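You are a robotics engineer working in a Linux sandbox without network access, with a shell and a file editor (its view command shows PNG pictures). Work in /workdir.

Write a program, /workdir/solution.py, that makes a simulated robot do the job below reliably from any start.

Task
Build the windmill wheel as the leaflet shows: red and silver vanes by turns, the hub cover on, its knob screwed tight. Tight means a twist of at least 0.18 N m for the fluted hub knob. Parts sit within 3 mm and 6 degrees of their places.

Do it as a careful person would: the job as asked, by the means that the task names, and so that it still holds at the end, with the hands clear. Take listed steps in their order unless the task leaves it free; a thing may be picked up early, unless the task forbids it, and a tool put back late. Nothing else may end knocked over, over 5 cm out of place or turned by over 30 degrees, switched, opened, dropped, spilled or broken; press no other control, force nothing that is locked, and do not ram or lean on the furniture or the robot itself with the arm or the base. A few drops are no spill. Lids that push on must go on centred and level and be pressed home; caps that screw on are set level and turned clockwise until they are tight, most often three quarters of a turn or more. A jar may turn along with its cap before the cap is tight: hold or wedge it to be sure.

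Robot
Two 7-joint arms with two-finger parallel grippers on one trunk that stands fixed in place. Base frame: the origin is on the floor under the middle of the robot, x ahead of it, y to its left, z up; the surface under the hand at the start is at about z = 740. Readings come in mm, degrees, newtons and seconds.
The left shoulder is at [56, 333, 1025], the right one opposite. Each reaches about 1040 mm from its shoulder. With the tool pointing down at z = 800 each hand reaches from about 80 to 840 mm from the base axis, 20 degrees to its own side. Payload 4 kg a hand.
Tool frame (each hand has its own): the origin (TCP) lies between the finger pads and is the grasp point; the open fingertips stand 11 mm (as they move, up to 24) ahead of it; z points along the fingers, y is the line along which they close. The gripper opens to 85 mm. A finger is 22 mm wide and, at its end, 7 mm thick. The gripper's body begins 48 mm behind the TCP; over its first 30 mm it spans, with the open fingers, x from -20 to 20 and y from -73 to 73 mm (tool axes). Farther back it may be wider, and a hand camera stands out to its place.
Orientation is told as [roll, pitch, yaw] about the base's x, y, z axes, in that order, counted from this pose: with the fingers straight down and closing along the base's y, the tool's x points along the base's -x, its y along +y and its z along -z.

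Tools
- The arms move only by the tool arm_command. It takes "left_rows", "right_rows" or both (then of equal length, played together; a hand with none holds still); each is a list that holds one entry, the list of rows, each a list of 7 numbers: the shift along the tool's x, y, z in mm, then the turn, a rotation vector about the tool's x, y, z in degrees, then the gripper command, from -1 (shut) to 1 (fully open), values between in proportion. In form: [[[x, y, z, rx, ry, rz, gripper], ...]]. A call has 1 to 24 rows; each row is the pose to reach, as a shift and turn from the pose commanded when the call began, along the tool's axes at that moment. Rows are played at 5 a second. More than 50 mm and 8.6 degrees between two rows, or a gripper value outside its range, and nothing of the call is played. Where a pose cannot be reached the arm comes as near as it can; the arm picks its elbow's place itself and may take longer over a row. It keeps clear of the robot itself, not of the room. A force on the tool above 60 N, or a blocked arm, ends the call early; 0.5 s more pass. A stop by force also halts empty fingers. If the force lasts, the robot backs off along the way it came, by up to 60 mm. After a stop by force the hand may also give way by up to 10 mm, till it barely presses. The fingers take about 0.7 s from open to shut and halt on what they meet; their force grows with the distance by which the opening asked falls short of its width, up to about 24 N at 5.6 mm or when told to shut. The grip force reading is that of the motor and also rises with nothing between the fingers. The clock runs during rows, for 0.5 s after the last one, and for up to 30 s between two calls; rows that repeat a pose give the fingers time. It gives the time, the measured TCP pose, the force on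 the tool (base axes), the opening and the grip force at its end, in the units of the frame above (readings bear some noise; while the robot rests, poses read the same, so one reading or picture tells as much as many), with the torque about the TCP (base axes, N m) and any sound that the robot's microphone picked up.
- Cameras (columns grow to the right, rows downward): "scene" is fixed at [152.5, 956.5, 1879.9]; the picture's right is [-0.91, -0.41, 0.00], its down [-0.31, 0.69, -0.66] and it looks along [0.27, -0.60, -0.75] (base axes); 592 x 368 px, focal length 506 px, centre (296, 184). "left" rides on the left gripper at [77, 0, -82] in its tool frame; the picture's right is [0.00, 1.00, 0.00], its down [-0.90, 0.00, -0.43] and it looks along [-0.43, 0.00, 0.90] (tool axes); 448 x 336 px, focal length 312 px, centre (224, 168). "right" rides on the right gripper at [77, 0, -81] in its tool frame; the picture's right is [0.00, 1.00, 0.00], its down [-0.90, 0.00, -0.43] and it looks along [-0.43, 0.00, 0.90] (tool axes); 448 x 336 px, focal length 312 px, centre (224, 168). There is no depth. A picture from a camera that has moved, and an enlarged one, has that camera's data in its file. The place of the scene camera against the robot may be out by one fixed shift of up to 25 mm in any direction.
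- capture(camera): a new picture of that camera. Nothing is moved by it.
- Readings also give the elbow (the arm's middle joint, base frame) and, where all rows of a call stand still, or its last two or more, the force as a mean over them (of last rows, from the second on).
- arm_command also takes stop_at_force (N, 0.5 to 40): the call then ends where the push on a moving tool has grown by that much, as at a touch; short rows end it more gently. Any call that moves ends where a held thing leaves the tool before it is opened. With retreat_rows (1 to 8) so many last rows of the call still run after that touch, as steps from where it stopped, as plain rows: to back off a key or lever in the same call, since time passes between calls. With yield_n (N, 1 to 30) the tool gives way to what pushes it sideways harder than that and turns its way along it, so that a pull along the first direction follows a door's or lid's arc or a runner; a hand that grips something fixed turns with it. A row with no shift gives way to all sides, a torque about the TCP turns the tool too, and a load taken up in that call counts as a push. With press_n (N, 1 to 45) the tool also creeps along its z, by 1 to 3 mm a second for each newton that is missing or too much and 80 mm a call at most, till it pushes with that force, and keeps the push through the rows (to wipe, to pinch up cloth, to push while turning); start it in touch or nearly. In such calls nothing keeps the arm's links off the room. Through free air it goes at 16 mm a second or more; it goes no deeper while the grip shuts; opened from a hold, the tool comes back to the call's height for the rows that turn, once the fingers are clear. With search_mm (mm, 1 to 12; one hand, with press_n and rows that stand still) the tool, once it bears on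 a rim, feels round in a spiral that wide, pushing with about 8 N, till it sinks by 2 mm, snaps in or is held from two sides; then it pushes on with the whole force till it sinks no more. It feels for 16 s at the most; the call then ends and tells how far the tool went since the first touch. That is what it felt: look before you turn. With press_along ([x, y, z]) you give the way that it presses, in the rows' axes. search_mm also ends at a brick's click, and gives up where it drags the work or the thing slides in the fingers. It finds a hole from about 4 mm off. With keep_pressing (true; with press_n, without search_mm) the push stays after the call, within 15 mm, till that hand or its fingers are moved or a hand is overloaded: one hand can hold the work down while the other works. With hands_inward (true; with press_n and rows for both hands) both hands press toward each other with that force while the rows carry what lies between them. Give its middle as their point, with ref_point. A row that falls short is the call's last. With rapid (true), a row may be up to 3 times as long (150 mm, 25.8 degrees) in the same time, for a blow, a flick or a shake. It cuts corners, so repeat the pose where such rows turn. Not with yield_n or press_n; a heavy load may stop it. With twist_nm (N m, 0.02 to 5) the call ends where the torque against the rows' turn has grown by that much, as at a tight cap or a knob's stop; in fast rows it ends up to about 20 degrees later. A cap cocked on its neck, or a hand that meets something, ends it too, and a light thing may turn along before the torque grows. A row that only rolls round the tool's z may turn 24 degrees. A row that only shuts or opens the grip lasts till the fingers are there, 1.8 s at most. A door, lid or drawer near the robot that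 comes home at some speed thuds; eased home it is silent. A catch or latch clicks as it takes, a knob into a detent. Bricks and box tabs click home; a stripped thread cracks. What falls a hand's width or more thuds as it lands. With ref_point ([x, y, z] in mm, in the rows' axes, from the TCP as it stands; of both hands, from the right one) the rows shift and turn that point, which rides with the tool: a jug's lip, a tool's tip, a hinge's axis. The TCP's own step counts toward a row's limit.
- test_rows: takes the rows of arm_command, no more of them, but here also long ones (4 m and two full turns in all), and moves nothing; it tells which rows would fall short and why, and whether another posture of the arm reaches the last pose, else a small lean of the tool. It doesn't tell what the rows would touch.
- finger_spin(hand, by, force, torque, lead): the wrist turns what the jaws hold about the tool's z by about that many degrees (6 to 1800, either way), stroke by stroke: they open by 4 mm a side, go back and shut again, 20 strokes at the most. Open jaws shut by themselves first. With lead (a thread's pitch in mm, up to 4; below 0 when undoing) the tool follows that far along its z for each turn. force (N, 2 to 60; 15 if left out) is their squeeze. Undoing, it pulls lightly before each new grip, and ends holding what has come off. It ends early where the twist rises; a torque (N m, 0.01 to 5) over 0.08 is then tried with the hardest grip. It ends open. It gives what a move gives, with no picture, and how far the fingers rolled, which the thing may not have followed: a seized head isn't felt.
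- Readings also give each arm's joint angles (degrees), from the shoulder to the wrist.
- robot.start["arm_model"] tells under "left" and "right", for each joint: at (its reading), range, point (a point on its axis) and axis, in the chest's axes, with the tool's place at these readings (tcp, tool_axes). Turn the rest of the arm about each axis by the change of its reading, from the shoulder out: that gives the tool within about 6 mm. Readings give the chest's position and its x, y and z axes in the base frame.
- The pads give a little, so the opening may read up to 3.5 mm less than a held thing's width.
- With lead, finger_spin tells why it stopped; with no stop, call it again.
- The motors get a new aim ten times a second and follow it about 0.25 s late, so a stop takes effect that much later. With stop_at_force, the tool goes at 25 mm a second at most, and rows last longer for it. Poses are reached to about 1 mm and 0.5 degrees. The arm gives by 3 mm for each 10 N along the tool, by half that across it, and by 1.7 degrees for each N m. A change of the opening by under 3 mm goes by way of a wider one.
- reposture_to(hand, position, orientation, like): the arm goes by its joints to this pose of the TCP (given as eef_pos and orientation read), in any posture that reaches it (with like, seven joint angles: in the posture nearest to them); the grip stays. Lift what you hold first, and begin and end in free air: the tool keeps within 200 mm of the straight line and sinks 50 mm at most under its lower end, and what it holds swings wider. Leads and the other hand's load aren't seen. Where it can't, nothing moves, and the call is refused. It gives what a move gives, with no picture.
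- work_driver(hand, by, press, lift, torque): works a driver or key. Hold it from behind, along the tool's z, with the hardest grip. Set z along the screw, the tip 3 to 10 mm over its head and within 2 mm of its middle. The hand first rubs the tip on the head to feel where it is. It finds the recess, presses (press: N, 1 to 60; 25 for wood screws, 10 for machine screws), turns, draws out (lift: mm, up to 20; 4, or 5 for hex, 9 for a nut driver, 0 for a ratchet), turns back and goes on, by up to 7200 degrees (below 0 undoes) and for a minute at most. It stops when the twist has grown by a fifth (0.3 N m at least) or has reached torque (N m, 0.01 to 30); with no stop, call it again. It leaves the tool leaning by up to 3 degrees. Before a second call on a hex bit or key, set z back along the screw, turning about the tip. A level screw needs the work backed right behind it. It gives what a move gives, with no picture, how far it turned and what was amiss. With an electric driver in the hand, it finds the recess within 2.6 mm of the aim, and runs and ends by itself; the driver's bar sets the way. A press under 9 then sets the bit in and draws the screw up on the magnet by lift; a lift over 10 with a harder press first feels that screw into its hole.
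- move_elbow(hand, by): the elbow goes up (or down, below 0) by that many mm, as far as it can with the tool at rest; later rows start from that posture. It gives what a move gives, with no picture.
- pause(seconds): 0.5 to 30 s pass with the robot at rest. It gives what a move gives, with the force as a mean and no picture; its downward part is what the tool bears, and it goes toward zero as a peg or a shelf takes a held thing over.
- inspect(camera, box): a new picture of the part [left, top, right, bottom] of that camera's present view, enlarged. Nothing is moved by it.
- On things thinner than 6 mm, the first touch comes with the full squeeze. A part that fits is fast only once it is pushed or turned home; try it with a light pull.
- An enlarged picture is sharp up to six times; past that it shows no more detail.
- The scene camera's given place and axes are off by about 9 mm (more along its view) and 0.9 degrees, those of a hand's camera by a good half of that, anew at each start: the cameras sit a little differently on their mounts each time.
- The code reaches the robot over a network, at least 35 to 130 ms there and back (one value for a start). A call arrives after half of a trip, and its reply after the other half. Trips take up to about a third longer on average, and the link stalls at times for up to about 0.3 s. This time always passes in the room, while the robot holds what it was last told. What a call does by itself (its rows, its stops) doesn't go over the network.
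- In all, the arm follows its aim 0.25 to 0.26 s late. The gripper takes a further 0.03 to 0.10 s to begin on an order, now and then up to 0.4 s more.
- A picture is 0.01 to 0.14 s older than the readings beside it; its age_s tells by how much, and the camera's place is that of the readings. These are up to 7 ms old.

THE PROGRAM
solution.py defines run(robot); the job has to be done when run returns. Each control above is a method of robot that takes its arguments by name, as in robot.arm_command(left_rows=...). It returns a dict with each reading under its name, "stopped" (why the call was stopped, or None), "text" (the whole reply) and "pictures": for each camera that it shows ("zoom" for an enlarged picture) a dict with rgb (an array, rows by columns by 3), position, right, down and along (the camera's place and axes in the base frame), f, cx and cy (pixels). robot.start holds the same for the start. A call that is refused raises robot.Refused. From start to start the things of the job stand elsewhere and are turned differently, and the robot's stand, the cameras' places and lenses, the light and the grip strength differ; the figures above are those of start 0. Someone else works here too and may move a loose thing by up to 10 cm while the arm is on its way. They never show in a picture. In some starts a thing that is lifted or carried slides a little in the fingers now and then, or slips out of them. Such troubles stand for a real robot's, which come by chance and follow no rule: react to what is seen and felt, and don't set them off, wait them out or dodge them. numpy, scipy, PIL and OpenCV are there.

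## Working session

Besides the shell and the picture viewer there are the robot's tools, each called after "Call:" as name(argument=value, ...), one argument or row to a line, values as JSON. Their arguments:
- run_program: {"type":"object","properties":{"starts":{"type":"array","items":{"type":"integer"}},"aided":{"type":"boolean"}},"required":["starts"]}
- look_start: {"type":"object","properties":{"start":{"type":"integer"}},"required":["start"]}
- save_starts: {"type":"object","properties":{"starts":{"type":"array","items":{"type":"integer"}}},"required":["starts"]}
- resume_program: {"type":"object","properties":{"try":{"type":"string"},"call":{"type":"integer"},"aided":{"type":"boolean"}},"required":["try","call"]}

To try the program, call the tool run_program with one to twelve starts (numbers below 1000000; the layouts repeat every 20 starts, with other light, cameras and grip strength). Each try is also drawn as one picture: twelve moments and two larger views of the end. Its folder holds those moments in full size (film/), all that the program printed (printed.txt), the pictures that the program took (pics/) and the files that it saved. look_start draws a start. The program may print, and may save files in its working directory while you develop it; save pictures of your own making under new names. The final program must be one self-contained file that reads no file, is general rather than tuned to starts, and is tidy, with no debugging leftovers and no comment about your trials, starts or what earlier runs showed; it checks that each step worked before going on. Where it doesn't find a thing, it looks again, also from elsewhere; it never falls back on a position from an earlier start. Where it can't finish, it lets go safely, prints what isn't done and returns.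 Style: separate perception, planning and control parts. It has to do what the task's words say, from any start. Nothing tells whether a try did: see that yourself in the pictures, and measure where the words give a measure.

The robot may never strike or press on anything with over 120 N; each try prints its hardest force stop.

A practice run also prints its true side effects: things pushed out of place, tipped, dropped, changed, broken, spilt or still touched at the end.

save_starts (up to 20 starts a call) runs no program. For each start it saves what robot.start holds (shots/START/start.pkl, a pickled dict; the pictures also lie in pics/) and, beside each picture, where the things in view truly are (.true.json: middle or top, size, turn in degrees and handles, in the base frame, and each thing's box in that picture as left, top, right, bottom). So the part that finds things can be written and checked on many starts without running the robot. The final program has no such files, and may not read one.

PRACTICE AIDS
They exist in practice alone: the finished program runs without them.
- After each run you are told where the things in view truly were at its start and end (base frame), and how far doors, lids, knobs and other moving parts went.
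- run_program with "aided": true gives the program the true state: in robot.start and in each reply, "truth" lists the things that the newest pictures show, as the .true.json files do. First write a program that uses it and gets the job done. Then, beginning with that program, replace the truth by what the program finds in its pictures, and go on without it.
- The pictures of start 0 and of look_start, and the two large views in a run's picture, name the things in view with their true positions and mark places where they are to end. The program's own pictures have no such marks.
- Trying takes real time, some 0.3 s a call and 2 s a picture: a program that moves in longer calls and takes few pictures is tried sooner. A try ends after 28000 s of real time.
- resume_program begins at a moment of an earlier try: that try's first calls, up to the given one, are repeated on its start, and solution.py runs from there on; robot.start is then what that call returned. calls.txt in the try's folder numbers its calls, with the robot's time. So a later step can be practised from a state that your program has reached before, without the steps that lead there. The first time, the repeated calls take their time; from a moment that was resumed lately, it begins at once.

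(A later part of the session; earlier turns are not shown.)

```bash
cd /workdir && cat src/4_planning.py src/5_control.py
```

```text
# =============================================================================
# Planning
# =============================================================================

SIDES = {"left": 1, "right": -1}
SHOULDERS = {side: np.array([60, 330 * sign, 1025]) for side, sign in SIDES.items()}
UPPER_ARM, FOREARM, WRIST_TO_TCP = 420.8, 314.4, 309.5
CAMERA_PLACE, CAMERA_TILT = np.array([77, 0, -82]), 25.5
CLEAR_HEIGHT = TABLE + STUD_TOP + 10  # whatever travels stays above this

# How a part is gripped: its width there, the openings for taking it and for
# letting it go, and where the fingertips lie in the part's frame.
Grip = namedtuple("Grip", "width taking leaving tips")
GRIPS = {SILVER_VANE: Grip(14, 30, 20, (-1.5, 0, 12)), RED_VANE: Grip(14, 30, 20, (-1.5, 0, 12)),
         COVER: Grip(33, 52, 46, (0, 0, 7)), KNOB: Grip(31, 48, 46, (0, 0, 10))}

Choice = namedtuple("Choice", "cost tool part")
NO_CHOICE = Choice(np.inf, None, None)
# `grasp` is the tool as seen from `start`, the part's pose where it lies; `goal` is
# its pose in its seat's frame or, without a seat, at a resting place on the table.
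Transfer = namedtuple("Transfer", "side part start grasp seat goal")
Screwing = namedtuple("Screwing", "turner grip stroke holder rest")


def other_side(side):
    return "left" if side == "right" else "right"


def tool_pose(position, facing, lean=(0, 0, 0)):
    """Fingers down with the camera toward `facing`, then leant by a rotation vector."""
    return shift(*position) @ turn(lean) @ turn(facing * Z) @ turn(180 * X)


def lean_of(tool):
    return swing(-Z, tool[:3, 2])


def facing_of(tool):
    return yaw_of(turn(-lean_of(tool)) @ tool)


def twist_of(side, tool):
    """How far the camera is turned from facing away from the shoulder."""
    return wrap(facing_of(tool) - bearing(apply(tool, -WRIST_TO_TCP * Z) - SHOULDERS[side]))


def strain(side, tool):
    """How near a pose brings the arm to its limits, elbow up; infinite beyond them."""
    axis = tool[:3, 2]
    wrist = place(tool) - WRIST_TO_TCP * axis - SHOULDERS[side]
    span, out = norm(wrist), norm(wrist[:2])
    if not 280 < span < 724 or out < 130:
        return np.inf
    slope = (np.arctan2(wrist[2], out)
             - np.arccos((FOREARM ** 2 + span ** 2 - UPPER_ARM ** 2) / (2 * FOREARM * span)))
    outward = wrist * (1, 1, 0) / out
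    forearm = np.cos(slope) * outward + np.sin(slope) * Z
    underside = np.sin(slope) * outward - np.cos(slope) * Z
    bend, roll = angle_between(forearm, axis), abs(bearing(forearm @ tool[:3, :3]))
    if axis @ underside < 0.15 or bend > 112 or roll > 168:
        return np.inf
    return max(span - 695, 0) / 20 + max(roll - 140, 0) / 40 + max(30 - bend, 0) / 20


def rest_pose(side):
    return tool_pose((400, 520 * SIDES[side], 960), 0)


def overhead_pose(spot, height, facing):
    """The tool pose that has the camera look straight down on a spot."""
    tool = tool_pose((spot[0], spot[1], TABLE + height), facing) @ turn(CAMERA_TILT * Y)
    return tool @ shift(*-CAMERA_PLACE)


def lowest_point(things):
    return min(thing.points[:, 2].min() for thing in things)


def is_free(things, obstacles, margin=1.0):
    return not any(thing.touches(obstacle, max(margin, 12 * (obstacle.shape is LEAFLET)))
                   for thing in things for obstacle in obstacles)


def plan_look(scene, spot, height, sides=SIDES, facing=None):
    """The arm and the pose for a picture from above, or None."""
    options = []
    for side, angle in itertools.product(sides, range(-180, 180, 30)):
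        tool = overhead_pose(spot, height, angle)
        wanted = -90 * SIDES[side] if facing is None else facing
        cost = strain(side, tool) + abs(wrap(angle - wanted)) / 180 - spot[1] * SIDES[side] / 500
        if cost < np.inf and is_free([Thing(hand_shape(85), tool)], scene.things()):
            options.append((cost, side, tool))
    return min(options, key=lambda option: option[0])[1:] if options else None


def calibration_poses(side, wheel):
    """Poses that show the wheel from near and far, from three sides and off their own axis."""
    for twist, height, offset in ((-80, 150, 35), (0, 190, -10), (90, 250, 40)):
        centre = place(wheel.pose)
        ahead = bearing(centre - SHOULDERS[side])
        facing = ahead + twist * SIDES[side]
        upright = tool_pose(centre + height * Z + offset * heading(facing), facing)
        leant = (turn_about(centre, lean * heading(ahead - 90)) @ upright for lean in range(0, 36, 3))
        yield from itertools.islice((tool for tool in leant if strain(side, tool) < 0.5), 1)


def pitched_grasp(tips, facing, pitch, width):
    """The tool, pitched about its closing line, with the fingertips' low corner level with `tips`."""
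    tool = tool_pose(np.add(tips, 11 * abs(np.sin(np.radians(pitch))) * Z), facing)
    return tool @ turn(pitch * Y) @ shift(0, 0, -fingertip(width))


@lru_cache(maxsize=None)
def holds(shape):
    """The ways to hold a part: the tool in the part's frame, and how awkward that is."""
    grip = GRIPS[shape]
    facings, pitches = ((0, 180), (0, 10, -10, 20, -20, 28, -28)) if shape in VANES else ((0,), (0, 12, 24, 36, -12))
    return [(pitched_grasp(grip.tips, facing, pitch, grip.width), (pitch / 20) ** 2 + facing / 60)
            for facing in facings for pitch in pitches]


def settled_in_fingers(shape, pose):
    """A part's pose in the tool frame once the pads have squared and centred it."""
    tips = apply(pose, GRIPS[shape].tips)
    across = unit(np.cross(pose[:3, 2], X)) if shape not in VANES else pose[:3, 1]
    squared = turn_about(tips, swing(across, np.sign(across[1]) * Y)) @ pose
    return shift(0, -tips[1], 0) @ squared


def equivalents(shape, pose):
    return [pose @ turn(yaw * Z) for yaw in np.arange(0, 360, shape.period or 22.5)]


def best_choice(side, choices, opening, obstacles):
    """The cheapest choice that the arm reaches from above and that leaves the hand room."""
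    rated = [choice._replace(cost=choice.cost + max(strain(side, choice.tool), strain(side, raised(choice.tool, 70))))
             for choice in choices]
    for choice in sorted(rated, key=lambda choice: choice.cost):
        if choice.cost < np.inf and is_free([Thing(hand_shape(opening), choice.tool)], obstacles):
            return choice
    return NO_CHOICE


def taking_pose(shape, tool):
    """The pose, raised as far as needed to keep the fingertips off a tray's rim."""
    if shape is COVER:
        return tool
    fingers = Thing(hand_shape(GRIPS[shape].taking, False), tool)
    return raised(tool, np.clip(TRAY_RIM + 1.5 - lowest_point([fingers]), 0, 4.5))


def taking_choice(scene, side, part, hold):
    """Where the reach asks for it, the pads may meet a vane askew; it rights itself in them."""
    tips = GRIPS[part.shape].tips
    skews = (0, 6, -6, 12, -12, 20, -20) if part.shape in VANES else (0,)
    choices = [Choice((skew / 7) ** 2, pose @ turn_about(tips, skew * X) @ hold, pose)
               for pose in equivalents(part.shape, part.pose) for skew in skews]
    if part.shape not in VANES:
        choices = [c._replace(cost=abs(twist_of(side, c.tool)) / 500) for c in choices]
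    return best_choice(side, choices, GRIPS[part.shape].taking, scene.things(part))


def leaving_choice(scene, side, part, hold, goal):
    choices = [Choice(abs(twist_of(side, pose @ hold)) / 500, pose @ hold, pose)
               for pose in equivalents(part.shape, goal)]
    return best_choice(side, choices, GRIPS[part.shape].leaving, scene.things(part))


def plan_transfer(scene, shape):
    """Shares out the loose parts of one shape among their seats and picks the easiest pair.

    Returns its transfer, which has no side if no one arm can do it.
    """
    parts, seats = scene.lying(shape), scene.open_seats(shape)
    ways = [(side, hold, cost) for side in SIDES for hold, cost in holds(shape)]
    takes = [[taking_choice(scene, side, part, hold) for side, hold, _ in ways] for part in parts]
    nearest = min(parts, key=lambda part: distance(part.pose, scene.wheel.pose))
    leaves = [[leaving_choice(scene, side, nearest, hold, scene.pose_of(seat)) for side, hold, _ in ways]
              for seat in seats]
    take_costs, leave_costs = (np.array([[choice.cost for choice in row] for row in table])
                               for table in (takes, leaves))
    costs = take_costs[:, None] + leave_costs + [cost for _, _, cost in ways]
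    cheapest = np.minimum(costs.min(2), 40)
    pairs = zip(*linear_sum_assignment(cheapest))
    i, j = min(pairs, key=lambda pair: (not lies_on_wheel(scene, parts[pair[0]]), cheapest[pair]))
    k = costs[i, j].argmin()
    if costs[i, j, k] == np.inf:
        return Transfer(None, parts[i], None, None, seats[j], None)
    take = takes[i][k]
    return Transfer(ways[k][0], parts[i], take.part, inv(take.part) @ take.tool, seats[j],
                    inv(scene.pose_of(seats[j])) @ leaves[j][k].part)


def lies_on_wheel(scene, part):
    return norm(part.points[:, :2] - scene.wheel.pose[:2, 3], axis=1).min() < 150


def plan_relay(scene, part, seat, is_bare):
    """A transfer to a bare place on the table from which one arm can bring the part home."""
    shape = part.shape
    ways = [(side, hold, cost) for side in SIDES for hold, cost in holds(shape)]
    takes = [(cost + choice.cost, side, hold, choice) for side, hold, cost in ways
             if (choice := taking_choice(scene, side, part, hold)).cost < np.inf]
    finishes = [(cost + choice.cost, side, hold) for side, hold, cost in ways
                if (choice := leaving_choice(scene, side, part, hold, scene.pose_of(seat))).cost < np.inf]
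    takes, finishes = (sorted(options, key=lambda option: option[0])[:4] for options in (takes, finishes))
    if not takes or not finishes:
        return None
    yaws = range(0, 360, 30) if shape in VANES else range(-60, 61, 30)
    plans = []
    for spot, yaw in itertools.product(grid(np.arange(300, 850, 25), np.arange(-550, 551, 25), [TABLE]), yaws):
        goal = level_pose(spot, yaw)
        if is_bare(Thing(shape, goal)):
            def total(option):
                return option[0] + strain(option[1], raised(goal @ option[2], 70))
            take, finish = min(takes, key=total), min(finishes, key=total)
            plans.append((total(take) + total(finish) + distance(goal, part.pose) / 500, take, goal))
    for cost, (_, side, hold, choice), goal in sorted(plans, key=lambda plan: plan[0]):
        placed = [Thing(shape, goal), Thing(hand_shape(GRIPS[shape].taking), goal @ hold)]
        if (cost < np.inf and not lies_on_wheel(scene, placed[0])
                and is_free(placed, scene.things(part), 15)):
            return Transfer(side, part, choice.part, inv(choice.part) @ choice.tool, None, goal)
    return None


def plan_screwing(scene, knob_yaw):
    """One hand turns the knob by its flutes while the other rests on the ring between two vanes."""
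    wheel = scene.wheel.pose
    tips = place(wheel) + (KNOB_SEAT + 10) * Z
    leaflet = [scene.leaflet] if scene.leaflet else []
    rests = [wheel @ turn(gap * Z) @ pitched_grasp((RING_MIDDLE - 8, 0, RING_TOP), 180, lean, 0)
             for gap in np.arange(22.5, 360, 45) for lean in (48, 44)]
    plans = []
    for turner in SIDES:
        holder = other_side(turner)
        away = unit(SHOULDERS[holder] - SHOULDERS[turner])
        rest = best_choice(holder, [Choice(tool[:3, 2] @ away, tool, None) for tool in rests], 0,
                           scene.things(scene.wheel))
        if rest.cost == np.inf:
            continue
        for pitch, stroke, flute in itertools.product((0, 12, 24, 36), (135, 90, 45), range(0, 360, 45)):
            grip = pitched_grasp(tips, knob_yaw + flute, pitch, GRIPS[KNOB].width)
            sweep = [turn_about(tips, -angle * Z) @ grip for angle in np.arange(0, stroke + 1, 22.5)]
            cost = (rest.cost + pitch / 8 + 270 / stroke + abs(twist_of(turner, sweep[len(sweep) // 2])) / 90
                    + max(strain(turner, raised(tool, 50)) for tool in sweep))
            plans.append((cost, sweep, Screwing(turner, inv(wheel) @ grip, stroke, holder, inv(wheel) @ rest.tool)))
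    for cost, sweep, plan in sorted(plans, key=lambda entry: entry[0]):
        hands = [Thing(hand_shape(GRIPS[KNOB].leaving), tool) for tool in sweep]
        if cost < np.inf and is_free(hands, [Thing(hand_shape(0), wheel @ plan.rest), *leaflet], 8):
            return plan
    return None


def in_rows(path, step=40.0, turn_step=7.5):
    """Poses along a path, given as a function from 0 to 1, that are close enough to be rows."""
    marks = [path(share) for share in np.linspace(0, 1, 9)]
    rate = max(max(distance(a, b) / step, turn_between(a, b) / turn_step) for a, b in zip(marks, marks[1:]))
    count = max(int(np.ceil(8 * rate)), 1)
    return [path((k + 1) / count) for k in range(count)]


def plan_route(side, start, goal, wrist_roll, bodies, obstacles):
    """Rows through free air that keep the wrist within its range, or None.

    `bodies` are the hand and its load in the tool frame. Where the straight way
    is blocked, the route bows up and toward the robot.
    """
    first_twist = wrist_roll + wrap(twist_of(side, start) - wrist_roll)
    ends = np.array([[*place(tool), *lean_of(tool), twist]
                     for tool, twist in ((start, first_twist), (goal, twist_of(side, goal)))])

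    def path(share, bow):
        state = ends[0] + share * (ends[1] - ends[0])
        position = state[:3] + bow * np.sin(np.pi * share)
        return tool_pose(position, state[6] - twist_of(side, tool_pose(position, 0, state[3:6])), state[3:6])

    def placed(tool):
        return [Thing(body.shape, tool @ body.pose) for body in bodies]

    obstacles = [thing for thing in obstacles if is_free(placed(start) + placed(goal), [thing], 5)]
    for bow in (0 * Z, 15 * Z, 40 * Z, 20 * Z - 60 * X, 40 * Z - 120 * X, 100 * Z - 180 * X):
        rows = in_rows(lambda share: path(share, bow))
        if all(is_free(placed(tool), obstacles, 4) for tool in rows):
            return rows
    return None


# =============================================================================
# Control
# =============================================================================

ROWS_PER_CALL = 23


class Setback(Exception):
    """A step did not work; it may be tried again."""


class Link:
    """The robot and its latest readings."""

    def __init__(self, robot):
        self.robot = robot
        self.readings = dict(robot.start)

    def call(self, control, **arguments):
        try:
            reply = getattr(self.robot, control)(**arguments)
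        except self.robot.Refused as refusal:
            raise Setback(f"{control} was refused: {refusal}") from refusal
        self.readings.update(reply)
        return reply


class Arm:
    """One arm with its gripper and its camera."""

    def __init__(self, link, side):
        self.link, self.side = link, side
        self.aim = self.pose  # the commanded pose, from which rows count
        self.opening = 85.0
        self.mount = np.eye(4)  # from the camera's reported pose to its true one
        self.load = None  # the held part, in the tool frame

    def reading(self, name):
        return np.asarray(self.link.readings[f"{self.side}_{name}"], float)

    @property
    def pose(self):
        axes = Rotation.from_euler("xyz", self.reading("orientation"), degrees=True).as_matrix()
        return make_pose(self.reading("eef_pos"), axes @ np.diag([-1, 1, -1]))

    @property
    def width(self):
        return float(self.reading("gripper_width"))

    def carried(self):
        return [Thing(self.load.shape, self.pose @ self.load.pose)] if self.load else []

    def bodies(self):
        hand = Thing(hand_shape(round(max(self.width, self.opening))), np.eye(4))
        return [hand, self.load] if self.load else [hand]

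    def look(self):
        picture = self.link.call("capture", camera=self.side)["pictures"][self.side]
        return View(picture, self.mount, Thing(hand_shape(round(self.width), False), self.pose))

    def play(self, poses, **options):
        """Plays poses as rows. Returns whether the arm was stopped on the way."""
        gripper = float(np.clip(self.opening / 42.5 - 1, -1, 1))
        for first in range(0, len(poses), ROWS_PER_CALL):
            batch = poses[first:first + ROWS_PER_CALL]
            rows = [[*place(step).tolist(), *rotation_vector(step).tolist(), gripper]
                    for step in inv(self.aim) @ batch]
            reply = self.link.call("arm_command", **{f"{self.side}_rows": [rows]}, **options)
            astray = distance(batch[-1], self.pose) > 2.5 or turn_between(batch[-1], self.pose) > 1.5
            self.aim = blend(batch[-1], self.pose, 1 if reply["stopped"] or astray else 0.4)
            self.check_load()
            if "out of reach" in reply["text"] and astray:
                raise Setback(f"the {self.side} hand fell short of its aim")
            if reply["stopped"]:
                return True
        return False

    def check_load(self):
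        if self.load and self.width < GRIPS[self.load.shape].width - 5:
            name, self.load = self.load.shape.name, None
            raise Setback(f"the {name} has left the {self.side} hand")

    def follow(self, poses):
        """Goes through free air and comes to rest."""
        if self.play([*poses, poses[-1]]):
            raise Setback(f"the {self.side} arm was stopped: {self.link.readings['stopped']}")

    def line_to(self, goal, step):
        start = self.aim
        return in_rows(lambda share: blend(start, goal, share), step)

    def move(self, goal, step=20):
        self.follow(self.line_to(goal, step))

    def travel(self, goal, obstacles):
        wrist_roll = -SIDES[self.side] * self.reading("joint angles")[6]
        rows = plan_route(self.side, self.aim, goal, wrist_roll, self.bodies(), obstacles)
        if not rows:
            raise Setback(f"the {self.side} hand finds no free way")
        self.follow(rows)

    def feel_toward(self, goal, force, step=4):
        """Goes slowly until something pushes back. Returns whether something did."""
        return self.play([*self.line_to(goal, step), goal], stop_at_force=force)

    def press(self, poses, force, **options):
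        """Plays rows while pushing straight down."""
        down = (self.aim[:3, :3].T @ -Z).tolist()
        stopped = self.play(poses, press_n=force, press_along=down, **options)
        self.aim = raised(self.pose, -2 - 0.3 * force)  # the arm gives under the push
        return stopped

    def set_opening(self, opening):
        self.opening = opening
        self.play([self.aim])

    def let_go(self):
        opening, self.load = GRIPS[self.load.shape].leaving, None
        self.set_opening(opening)

    def clear_pose(self, tool, height=CLEAR_HEIGHT):
        """The pose, raised until the hand and its load are above a height."""
        placed = [Thing(body.shape, tool @ body.pose) for body in self.bodies()]
        return raised(tool, max(height - lowest_point(placed), 0))

    def rise(self, height=CLEAR_HEIGHT):
        goal = self.clear_pose(self.aim, height)
        if distance(goal, self.aim) > 3:
            self.move(goal, 12)

    def twist_about(self, point):
        """The mean torque with which a vertical axis resists a clockwise turn."""
        torques = []
        for _ in range(4):
            self.link.call("pause", seconds=0.5)
            lever = (place(self.pose) - point) / 1000
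            torques.append(self.reading("torque") + np.cross(lever, self.reading("contact_force")))
        return np.mean(torques, axis=0)[2]
```

```bash
cd /workdir && cat src/6_job.py; cat dev/build.sh dev/hook.py
```

```text
# =============================================================================
# The job
# =============================================================================

TRIES = 8  # setbacks that one step may have
SURVEY_HEIGHT = 450
TIGHT = 0.3  # well over the 0.18 N m asked, as the torque readings are noisy
PARTS = (*VANES, COVER, KNOB)


class Job:
    def __init__(self, robot):
        link = Link(robot)
        self.arms = {side: Arm(link, side) for side in SIDES}
        self.scene = Scene()
        self.hint = None  # where a part was last known before it went missing

    def steps(self):
        """The leaflet's steps in their order, between getting ready and the last check."""
        return [("finding the wheel frame", self.find_frame),
                *((f"setting up the {side} camera", partial(self.set_up_camera, side)) for side in SIDES),
                ("finding the parts", self.survey),
                ("the silver vanes", partial(self.mount_all, SILVER_VANE)),
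                ("the red vanes", partial(self.mount_all, RED_VANE)),
                ("the hub cover", partial(self.mount_all, COVER)),
                ("the knob, screwed tight", self.screw_on_knob),
                ("the last check", self.check_wheel)]

    def attempt(self, step):
        for _ in range(TRIES):
            try:
                step()
                return True
            except Setback as setback:
                print("Setback:", setback)
                self.free_hands()
        return False

    # ---- moving about

    def send(self, side, goal):
        """Sends one arm to a pose, with the other one out of its way."""
        self.park(other_side(side))
        arm = self.arms[side]
        arm.rise()
        arm.travel(goal, self.scene.things())
        return arm

    def park(self, side):
        arm = self.arms[side]
        if distance(arm.pose, rest_pose(side)) > 10:
            arm.rise()
            arm.travel(rest_pose(side), self.scene.things())

    def free_hands(self):
        """Sets down what is still held and lifts both hands clear."""
        for arm in self.arms.values():
            with suppress(Setback):
                if arm.load:
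                    self.set_down(arm, self.origin)
            with suppress(Setback):
                if arm.load:
                    arm.feel_toward(raised(arm.aim, TABLE - lowest_point(arm.carried())), 3)
                    arm.let_go()
                elif arm.opening < arm.width - 3:
                    arm.set_opening(arm.width + 8)
                arm.rise()

    def withdraw(self):
        for side in SIDES:
            with suppress(Setback):
                self.park(side)

    # ---- looking

    def overhead_views(self, spots, height=SURVEY_HEIGHT, **wishes):
        for spot in spots:
            if plan := plan_look(self.scene, spot, height, **wishes):
                self.arms[plan[0]].rise()
                self.arms[plan[0]].opening = 85
                yield self.send(*plan).look()

    def find_frame(self):
        spots = [(600, 0), (600, 200), (600, -200), (450, 0), (700, 0)]
        for view in self.overhead_views(spots):
            if sighting := find_wheel(view, [], UNCALIBRATED):
                yaw = wrap(yaw_of(sighting.pose), WHEEL.period)
                self.scene.wheel = Thing(WHEEL, level_pose((*sighting.pose[:2, 3], TABLE), yaw))
                break
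        else:
            raise Setback("the wheel frame is not to be seen")
        spots = place(self.scene.wheel.pose) + grid([130], [0, 120, -120], [0])
        for view in itertools.chain([view], self.overhead_views(spots)):
            if sighting := find_leaflet(view):
                self.scene.leaflet = Thing(LEAFLET, sighting.pose)
                break

    def set_up_camera(self, side):
        arm, wheel = self.arms[side], self.scene.wheel
        views, poses, mount = [], [], np.eye(4)
        overhead = self.overhead_views([place(wheel.pose) - 40 * X], sides=[side])
        near = (self.send(side, tool).look() for tool in calibration_poses(side, wheel))
        for view in itertools.chain(overhead, near):
            view.pose = view.reported @ mount
            if sighting := find_wheel(view, [], UNCALIBRATED):
                views.append(view)
                poses.append(turned_like(sighting.pose, wheel.pose, WHEEL.period))
                mount, wheel.pose, error = calibrate(views, poses)
        if len(views) < 3 or error > 0.5:
            raise Setback(f"the {side} camera's pictures of the wheel frame do not agree")
        arm.mount = mount

    def survey(self):
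        spots = place(self.scene.wheel.pose) + grid([0], [-330, 0, 260, 470], [0])
        for view in self.overhead_views(spots):
            self.scene.track_wheel(view)
            for shape in PARTS:
                self.scene.add_parts(view, shape)

    def look_for(self, shape):
        """Looks for a missing part: first where it was lost, then all over the table."""
        centre = place(self.scene.wheel.pose)
        near = [] if self.hint is None else [self.hint]
        views = itertools.chain(
            self.overhead_views(near, 330), self.overhead_views(near, facing=0),
            self.overhead_views(centre + grid([-70, 110], [-400, -200, 0, 200, 400, 550], [0]), facing=0))
        self.hint = None
        for view in views:
            self.scene.track_wheel(view)
            self.scene.add_parts(view, shape)
            if self.scene.missing(shape) <= 0:
                return
        if not self.scene.lying(shape):
            raise Setback(f"a {shape.name} is not to be found")

    def follow_wheel(self, arm, view):
        """Measures the wheel in a picture, or else in pictures from higher up."""
        if self.scene.track_wheel(view, arm.carried()):
            return
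        side = other_side(arm.side) if arm.load else arm.side
        spots = place(self.scene.wheel.pose) + grid([-20], [0, 120, -120], [0])
        if not any(self.scene.track_wheel(view) for view in self.overhead_views(spots, sides=[side])):
            raise Setback("the wheel frame is not to be seen")

    # ---- taking and placing

    def mount_all(self, shape):
        while self.scene.open_seats(shape):
            if self.scene.missing(shape) > 0:
                self.look_for(shape)
            transfer = plan_transfer(self.scene, shape)
            if not transfer.side:
                raise Setback(f"a {shape.name} is out of reach")
            arm = self.arms[transfer.side]
            self.take(arm, transfer)
            self.insert(arm, transfer.seat, transfer.goal)
            self.check_seat(arm, transfer.seat)

    def take(self, arm, transfer):
        part, grip = transfer.part, GRIPS[transfer.part.shape]
        planned = part.pose = transfer.start
        self.hint = place(planned)
        arm.opening = grip.taking + 14
        view = self.send(arm.side, arm.clear_pose(planned @ transfer.grasp)).look()
        if (not self.scene.track_part([view], part) or distance(part.pose, planned) > 15
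                or (part.shape in VANES and turn_between(part.pose, planned) > 10)):
            raise Setback(f"the {part.shape.name} no longer lies where it was seen")

        arm.opening = grip.taking
        tool = taking_pose(part.shape, part.pose @ transfer.grasp)
        arm.move(raised(tool, 30))
        if arm.feel_toward(tool, 5) and distance(arm.pose, tool) > 3:
            raise Setback(f"the fingers met something above the {part.shape.name}")
        arm.set_opening(0)
        if abs(arm.width - grip.width) > 3:
            raise Setback(f"the fingers shut to {arm.width:.0f} mm at the {part.shape.name}")

        self.scene.loose.remove(part)
        self.origin = part.pose
        arm.load = Thing(part.shape, settled_in_fingers(part.shape, inv(arm.pose) @ part.pose))
        arm.rise()

    def insert(self, arm, seat, goal):
        """Brings the held part over its seat, measures both, and feels the part home."""
        def home():
            return self.scene.pose_of(seat) @ goal @ inv(arm.load.pose)

        def way_left():
            return arm.pose[2, 3] - home()[2, 3]

        for _ in range(4):
            view = self.send(arm.side, arm.clear_pose(home())).look()
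            measured = measure_load(view, arm.pose, arm.load)
            if measured is None:
                raise Setback(f"the {seat.shape.name} cannot be made out in the fingers")
            arm.load.pose = measured
            self.follow_wheel(arm, view)
            if strain(arm.side, raised(home(), 40)) == np.inf:
                break
            if level_distance(arm.pose, home()) > 15:
                continue
            arm.move(raised(home(), max(way_left(), seat.entry + 6)))
            if not arm.feel_toward(raised(home(), seat.entry + 5), 5, step=5):
                arm.feel_toward(raised(home(), -4), 6)
            if 2 < way_left() < seat.entry + 3:
                arm.press([arm.aim] * 10, 10, search_mm=3)
            if way_left() < 2:
                arm.let_go()
                seat.filled = True
                arm.rise(CLEAR_HEIGHT + 20)
                return
        raise Setback(f"the {seat.shape.name} does not go home")

    def check_seat(self, arm, seat):
        view = arm.look()
        self.follow_wheel(arm, view)
        sighting = fit(seat.shape, self.scene.pose_of(seat), [view], self.scene.things(seat), LYING)
        print("   seat", seat.shape.name, sighting.support, sighting.count, self.scene.misfit(sighting.pose, seat))

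    # ---- the knob

    def screw_on_knob(self):
        self.mount_all(KNOB)
        scene, seat = self.scene, self.scene.seats[-1]
        plan = plan_screwing(scene, 0)
        if not plan:
            raise Setback("the hands cannot both reach the wheel")
        turner, holder = self.arms[plan.turner], self.arms[plan.holder]
        turner.opening = GRIPS[KNOB].taking + 14
        view = self.send(plan.turner, raised(scene.wheel.pose @ plan.grip, 50)).look()
        self.follow_wheel(turner, view)
        knob = best_fit(KNOB, scene.pose_of(seat), [view], [], LYING)
        axis = place(scene.wheel.pose)
        grip = scene.wheel.pose @ plan.grip
        grip = turn_about(axis, wrap(yaw_of(knob.pose), 45) * Z) @ grip

        rest = scene.wheel.pose @ plan.rest
        holder.opening = 0
        holder.travel(raised(rest, 40) @ shift(0, 0, -70), scene.things())
        holder.move(raised(rest, 30))
        holder.feel_toward(raised(rest, -5), 4)
        if abs(holder.pose[2, 3] - rest[2, 3]) > 4:
            raise Setback("the fingers did not come down on the ring")
        holder.press([holder.aim] * 5, 15, keep_pressing=True)

        turner.opening = GRIPS[KNOB].leaving
        turner.move(raised(grip, 40))
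        turner.feel_toward(grip, 5)
        self.tighten(turner, grip, axis, plan.stroke)
        turner.set_opening(GRIPS[KNOB].leaving)
        turner.rise(CLEAR_HEIGHT + 20)
        holder.move(raised(rest, 30), 8)
        holder.move(raised(rest, 40) @ shift(0, 0, -70))
        self.park(plan.holder)

    def tighten(self, arm, grip, axis, stroke):
        """Turns the knob clockwise, stroke by stroke, until it resists with the twist asked."""
        def arc(start, end, step):
            angles = np.linspace(start, end, int(np.ceil(abs(end - start) / step)) + 1)[1:]
            return [turn_about(axis, -angle * Z) @ grip for angle in angles]

        def angle_now():
            return wrap(facing_of(grip) - facing_of(arm.pose))

        free_run = 360 * (THREAD_START - KNOB_SEAT) / THREAD_PITCH
        for turned in np.arange(0, 1.6 * free_run, stroke):
            arm.set_opening(0)
            if abs(arm.width - GRIPS[KNOB].width) > 3:
                raise Setback(f"the fingers shut to {arm.width:.0f} mm at the knob")
            step = 7.5 if turned < 0.8 * free_run else 4
            if arm.press(arc(0, stroke, step), 4, twist_nm=0.2):
                for pose in arc(angle_now(), stroke + 5, 4):
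                    twist = arm.twist_about(axis)
                    print("   twist", turned, angle_now(), twist)
                    if twist >= TIGHT:
                        return
                    arm.play([pose])
            arm.set_opening(GRIPS[KNOB].leaving)
            arm.follow(arc(angle_now(), 0, 7.5))
        raise Setback("the knob does not tighten")

    def check_wheel(self):
        for view in self.overhead_views([place(self.scene.wheel.pose)], 330):
            self.scene.track_wheel(view)


def run(robot):
    job = Job(robot)
    steps = job.steps()
    while steps and job.attempt(steps[0][1]):
        steps.pop(0)
    job.withdraw()
    if steps:
        print("Not done:", "; ".join(name for name, _ in steps))
    else:
        print("The windmill wheel is built and its knob is tight.")
#!/bin/bash
cd /workdir
cat src/[1-6]_*.py > solution.py
if [ -n "$1" ]; then cat dev/hook.py >> solution.py; shift; for f in "$@"; do cat $f >> solution.py; done; fi
python -c "import solution" && wc -l solution.py; rm -rf __pycache__


# ---------------- development hook (not part of the final file) ----------------
import pickle, sys, traceback, time as _time
np.set_printoptions(precision=2, suppress=True, linewidth=200, legacy="1.25")
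_S = dict(n=0, calls=0, job=None, truth=None)
_NAMES = {'windmill wheel frame': WHEEL, 'red windmill vane': RED_VANE, 'silver windmill vane': SILVER_VANE,
          'windmill hub cover': COVER, 'fluted hub knob': KNOB, 'windmill leaflet': LEAFLET}
_CENTRE = {WHEEL: (0, 0, 31.4), RED_VANE: (43.9, 0, 12.2), SILVER_VANE: (43.9, 0, 12.2), COVER: (0, 0, 10),
           KNOB: (0, 0, 12), LEAFLET: (96, 0, 132.5)}
def _txt(p): return f'{place(p).round(1)} yaw {yaw_of(p):.1f} tilt {tilt_of(p):.1f}'
def _vs(shape, pose):
    c = apply(pose, _CENTRE[shape])
    ts = [t for t in _S['truth'] or [] if _NAMES.get(t['name']) is shape]
    if not ts: return f'{shape.name} {_txt(pose)}'
    t = min(ts, key=lambda t: norm(c - t['centre']))
    dy = wrap(yaw_of(pose) - t['yaw'] - 90 * (shape is LEAFLET), shape.period) if shape.period else 0
    return f"{shape.name} {_txt(pose)} ERR {(c - t['centre']).round(1)} dyaw {dy:.1f} true tilt {t['tilt']}"
def _wrap(owner, name, after):
    old = owner[name] if isinstance(owner, dict) else getattr(owner, name)
    def new(*a, **k):
        r = old(*a, **k); after(r, *a, **k); return r
    owner.__setitem__(name, new) if isinstance(owner, dict) else setattr(owner, name, new)
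def _state():
    j = _S['job']; sc = j.scene
    return dict(wheel=sc.wheel and sc.wheel.pose, leaflet=sc.leaflet and sc.leaflet.pose,
                loose=[(p.shape.name, p.pose) for p in sc.loose], filled=[s.filled for s in sc.seats],
                offsets=[s.offset for s in sc.seats], table=sc.table_points,
                mounts={s: a.mount for s, a in j.arms.items()}, openings={s: a.opening for s, a in j.arms.items()},
                loads={s: a.load and (a.load.shape.name, a.load.pose) for s, a in j.arms.items()})
def _call(r, link, control, **k):
    _S['calls'] += 1
    if 'truth' in r: _S['truth'] = r['truth']
    f = sys._getframe(2); names = []
    while f and f.f_code.co_name not in ('attempt', 'run'):
        if f.f_code.co_name not in ('new', 'play', 'look', '<genexpr>', 'follow'): names.append(f.f_code.co_name)
        f = f.f_back
    where = '<'.join(names[:3]); R = link.readings
    if control == 'capture':
        side = k['camera']; a = _S['job'].arms[side]
        p = dict(r['pictures'][side]); p['png'] = cv2.imencode('.png', np.asarray(p.pop('rgb'), np.uint8))[1].tobytes()
        pickle.dump(dict(pic=p, side=side, tool=a.pose, width=a.width, truth=r.get('truth'), where=where, call=_S['calls'], **_state()),
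                    open(f"v{_S['n']:03d}.pkl", 'wb'))
        print(f"[{_S['calls']}] view {_S['n']} {side} {where}"); _S['n'] += 1
    elif control == 'arm_command':
        side = 'left' if 'left_rows' in k else 'right'; a = _S['job'].arms[side]
        extra = [l[:150] for l in r['text'].split('\n') if not l.startswith(('left_', 'right_', 'chest', 'time', 'left joints', 'right joints'))]
        print(f"[{_S['calls']}] {R['time']:.0f}s {side[0]} {where} n{len(k[side + '_rows'][0])} {place(a.pose)} f{facing_of(a.pose):.0f} l{norm(lean_of(a.pose)):.0f} w{a.width} F{a.reading('contact_force').round(1)} q{a.reading('joint angles').round().astype(int)}", *extra)
_wrap(Link, 'call', _call)
_wrap(Job, '__init__', lambda r, j, robot: _S.update(job=j, n=0, calls=0))
_wrap(Scene, 'track_wheel', lambda r, sc, *a, **k: print('      WHEEL', r, _vs(WHEEL, sc.wheel.pose), _S.get('last')))
_wrap(globals(), 'fit', lambda r, *a, **k: _S.update(last=(round(r.support, 2), r.count)))
_wrap(globals(), 'best_fit', lambda r, *a, **k: print(f'      FIT {sys._getframe(2).f_code.co_name} {r.support:.2f}/{r.count}', _vs(r.shape, r.pose)))
_wrap(Scene, 'sight_parts', lambda r, *a, **k: [print(f'      SEEN {s.support:.2f}/{s.count}', _vs(s.shape, s.pose)) for s in r])
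for _n in ('find_leaflet', 'find_wheel'):
    _wrap(globals(), _n, lambda r, *a, _n=_n, **k: print('      ', _n, r and f'{r.support:.2f}/{r.count} ' + _vs(r.shape, r.pose)))
_wrap(globals(), 'calibrate', lambda r, *a, **k: print('      CAL', place(r[0]), rotation_vector(r[0]), round(r[2], 2), _vs(WHEEL, r[1])))
_run = run
def run(robot):
    t0 = _time.process_time()
    try: _run(robot)
    except Exception: traceback.print_exc(file=sys.stdout)
    print('cpu', round(_time.process_time() - t0), 'views', _S['n'])
```

```bash
cd /workdir && cat dev/common.py dev/show.py dev/t1.py dev/t2.py; ls runs runs/009 | head -100; ls start0/pics
```

```text
import pickle,json,glob,sys,time,os
for f in sorted(glob.glob('/workdir/src/[1-6]_*.py')): exec(compile(open(f).read(),f,'exec'))
np.set_printoptions(precision=2,suppress=True,linewidth=170)
def tool_of(pos,ori): return make_pose(pos,Rotation.from_euler('xyz',ori,degrees=True).as_matrix()@np.diag([-1.,1,-1]))
def shot_view(s,side):
    st=pickle.load(open(f'/workdir/shots/{s}/start.pkl','rb'))
    v=View(st['pictures'][side],np.eye(4),Thing(hand_shape(85,False),tool_of(st[side+'_eef_pos'],st[side+'_orientation'])))
    v.rgb=st['pictures'][side]['rgb'];v.truth=json.load(open(f'/workdir/shots/{s}/pics/000_{side}.true.json'))['things'];return v
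def old_view(path,mount=np.eye(4)):
    P=pickle.load(open(path,'rb'));v=View(P,mount,Thing(hand_shape(round(P['w']),False),make_pose(P['p'],P['R'])));v.rgb=P['rgb'];v.truth=P['truth'];return v
def draw(v,things,others=(),k=2,text='',gamma=.8):
    im=cv2.resize(v.rgb,None,fx=k,fy=k,interpolation=cv2.INTER_CUBIC);im=(255*(im/255)**gamma).astype('u1').copy()
    for t in things:
        th=Thing(t.shape,t.pose)
        if t.shape.name=='hand':
            px,n,sh=v.outline(t.shape.edges,t.pose)
            for u in px[sh]: cv2.circle(im,tuple(((u+.5)*k).astype(int).tolist()),1,(0,255,255),-1)
            continue
        m=match_edges(v,th,others,2)
        for u,n,o,w in zip(m.pixels,m.normals,m.offsets,m.weights):
            u=u-n*o;cv2.circle(im,tuple(((u+.5)*k).astype(int).tolist()),1 if k>1 else 0,(0,255,0) if w>.5 and abs(o)<1.2 else (255,0,255),-1)
        if hasattr(t,'support'):
            u=v.project(np.zeros((1,3)),t.pose)[0];cv2.putText(im,f'{t.shape.name[:3]} {t.support:.2f}/{t.count}',tuple((np.clip(u,10,[380,330])*k).astype(int).tolist()),0,.4,(255,255,0))
    cv2.putText(im,text,(3,12),0,.45,(255,255,0));return im
def sheet(ims,cols,path='/workdir/v/a.png'):
    ims=list(ims)
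    while len(ims)%cols: ims.append(ims[0]*0)
    cv2.imwrite(path,np.vstack([np.hstack(ims[i:i+cols]) for i in range(0,len(ims),cols)])[...,::-1])
def txt(p): return f'{place(p).round(1)} yaw {yaw_of(p):.1f} tilt {tilt_of(p):.1f}'
NAMES={'windmill wheel frame':WHEEL,'red windmill vane':RED_VANE,'silver windmill vane':SILVER_VANE,'windmill hub cover':COVER,'fluted hub knob':KNOB,'windmill leaflet':LEAFLET}
CENTRE={WHEEL:(0,0,31.5),RED_VANE:(43.9,0,12.2),SILVER_VANE:(43.9,0,12.2),COVER:(0,0,10),KNOB:(0,0,12),LEAFLET:(96,0,132.5)}
def true_things(truth):
    out=[]
    for t in truth or []:
        if t['name'] in NAMES:
            sh=NAMES[t['name']];th=Thing(sh,level_pose(t['centre'],t['yaw']+(90 if sh is LEAFLET else 0))@shift(*-np.array(CENTRE[sh])));th.tilt=t['tilt'];out.append(th)
    return out
BYNAME={s.name:s for s in (WHEEL,RED_VANE,SILVER_VANE,COVER,KNOB,LEAFLET)}
def rundir(r): return r if os.path.isdir(str(r)) and '/' in str(r) else glob.glob(f'/workdir/runs/{int(r):03d}_*')[0]
def rec(r,n): return pickle.load(open(f'{rundir(r)}/v{int(n):03d}.pkl','rb'))
def nviews(r): return len(glob.glob(rundir(r)+'/v[0-9][0-9][0-9].pkl'))
def load(r,n,final_mount=True):
    d=rec(r,n);p=d['pic'];p['rgb']=cv2.imdecode(np.frombuffer(p['png'],np.uint8),1)
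    mount=(rec(r,nviews(r)-1) if final_mount else d)['mounts'][d['side']]
    v=View(p,mount,Thing(hand_shape(round(d['width']),False),d['tool']));v.rgb=p['rgb'];v.truth=d['truth'];v.d=d
    sc=Scene()
    if d['wheel'] is not None: sc.wheel=Thing(WHEEL,d['wheel'])
    if d['leaflet'] is not None: sc.leaflet=Thing(LEAFLET,d['leaflet'])
    sc.loose=[Thing(BYNAME[n],p) for n,p in d['loose']];sc.table_points=d['table']
    for s,f,o in zip(sc.seats,d['filled'],d['offsets']): s.filled=f;s.offset=o
    l=d['loads'][d['side']];v.load=l and Thing(BYNAME[l[0]],l[1]);v.carried=[Thing(v.load.shape,d['tool']@v.load.pose)] if l else []
    return v,sc
# show.py run:view ... [-t] draws believed things (or truth with -t); -r raw
exec(open('/workdir/dev/common.py').read())
ims=[];A=[a for a in sys.argv[1:] if a[0]!='-'];k=1 if '-s' in sys.argv else 2
for a in A:
    r,ns=a.split(':')
    for n in ns.split(','):
        v,sc=load(r,n)
        th=[] if '-r' in sys.argv else true_things(v.truth) if '-t' in sys.argv else sc.things()+v.carried+[v.fingers]
        ims.append(draw(v,th,k=k,text=f"{r}:{n} {v.d['side']} {v.d['where']}"))
sheet(ims,min(len(ims),4//k))
exec(open('/workdir/dev/common.py').read())
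ims=[]
for s in map(int,sys.argv[1:]):
  for side in ('left','right'):
    v=shot_view(s,side);out=[]
    for shape,step,turns,spread in ((WHEEL,8,[0],UNCALIBRATED),(COVER,5,[0],LYING),(KNOB,3,[0],LYING),(RED_VANE,4,range(0,360,5),LYING),(SILVER_VANE,4,range(0,360,5),LYING)):
        t0=time.time()
        P=grid(np.arange(250,1000,step),np.arange(-750,750,step),[740 if shape is WHEEL else 744])
        px=v.project(P+20*Z,np.eye(4));ok=v.covers(px)
        if shape in VANES: ok&=v.tone_masks[WOOD][v.indices(px)]
        r=search(v,shape,P[ok],[turn(a*Z) for a in turns],[],spread,step,tries=1 if shape is WHEEL else 2 if shape not in VANES else 5)
        if shape is WHEEL and r:
            r=search(v,shape,place(r[0].pose)[None],[make_pose(axes=r[0].pose[:3,:3])@turn(a*Z) for a in range(0,45,3)],[],spread,3,1)
        print(s,side,shape.name,[(round(x.support,2),x.count) for x in r],round(time.time()-t0,2))
        out+=[x for x in r if x.support>.3]
    ims.append(draw(v,out+[v.fingers],text=f'{s} {side}'))
sheet(ims,2)
exec(open('/workdir/dev/common.py').read())
def true_scene(s):
    th={}
    for c in ['scene','left','right']:
        for t in json.load(open(f'/workdir/shots/{s}/pics/000_{c}.true.json'))['things']: th[(t['name'],tuple(t['centre']))]=t
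    sc=Scene()
    for t in true_things(th.values()):
        if t.shape is WHEEL: t.pose=level_pose((*t.pose[:2,3],740),wrap(yaw_of(t.pose),45));sc.wheel=t
        elif t.shape is LEAFLET: sc.leaflet=t
        else: sc.loose.append(t)
    return sc
if __name__=='__main__':
  for s in range(20):
    sc=true_scene(s);o=[];t0=time.time()
    o.append('cal%d%d'%tuple(len(list(calibration_poses(a,sc.wheel))) for a in SIDES))
    o.append('onw%d'%sum(lies_on_wheel(sc,p) for p in sc.loose))
    for shape in (*VANES,COVER,KNOB):
        while sc.open_seats(shape):
            t=plan_transfer(sc,shape)
            if t.side: o.append(f"{t.side[0]}{'F' if abs(facing_of(t.grasp))>90 and shape in VANES else ''}{lean_of(t.grasp)[:2].round().astype(int) if norm(lean_of(t.grasp))>1 else ''}")
            else: o.append('RELAY')
            t.seat.filled=True;sc.loose.remove(t.part)
        o.append('|')
    p=plan_screwing(sc,10)
    o.append(f'{p.turner} {p.stroke} lean {norm(lean_of(p.grip)):.0f} tw {twist_of(p.turner,sc.wheel.pose@p.grip):.0f} rest {bearing(place(p.rest))+yaw_of(sc.wheel.pose):.0f} {norm(lean_of(p.rest)):.0f} {strain(p.holder,sc.wheel.pose@p.rest):.1f}' if p else 'NOSCREW')
    print(s,' '.join(o),round(time.time()-t0,1))
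runs:
002_start4
003_start8
004_start8
005_start4
006_start4
007_start4
008_start4
009_start2
000_left.json
000_left.png
000_right.json
000_right.png
000_scene.json
000_scene.pngls: cannot access 'runs/009': No such file or directory
```

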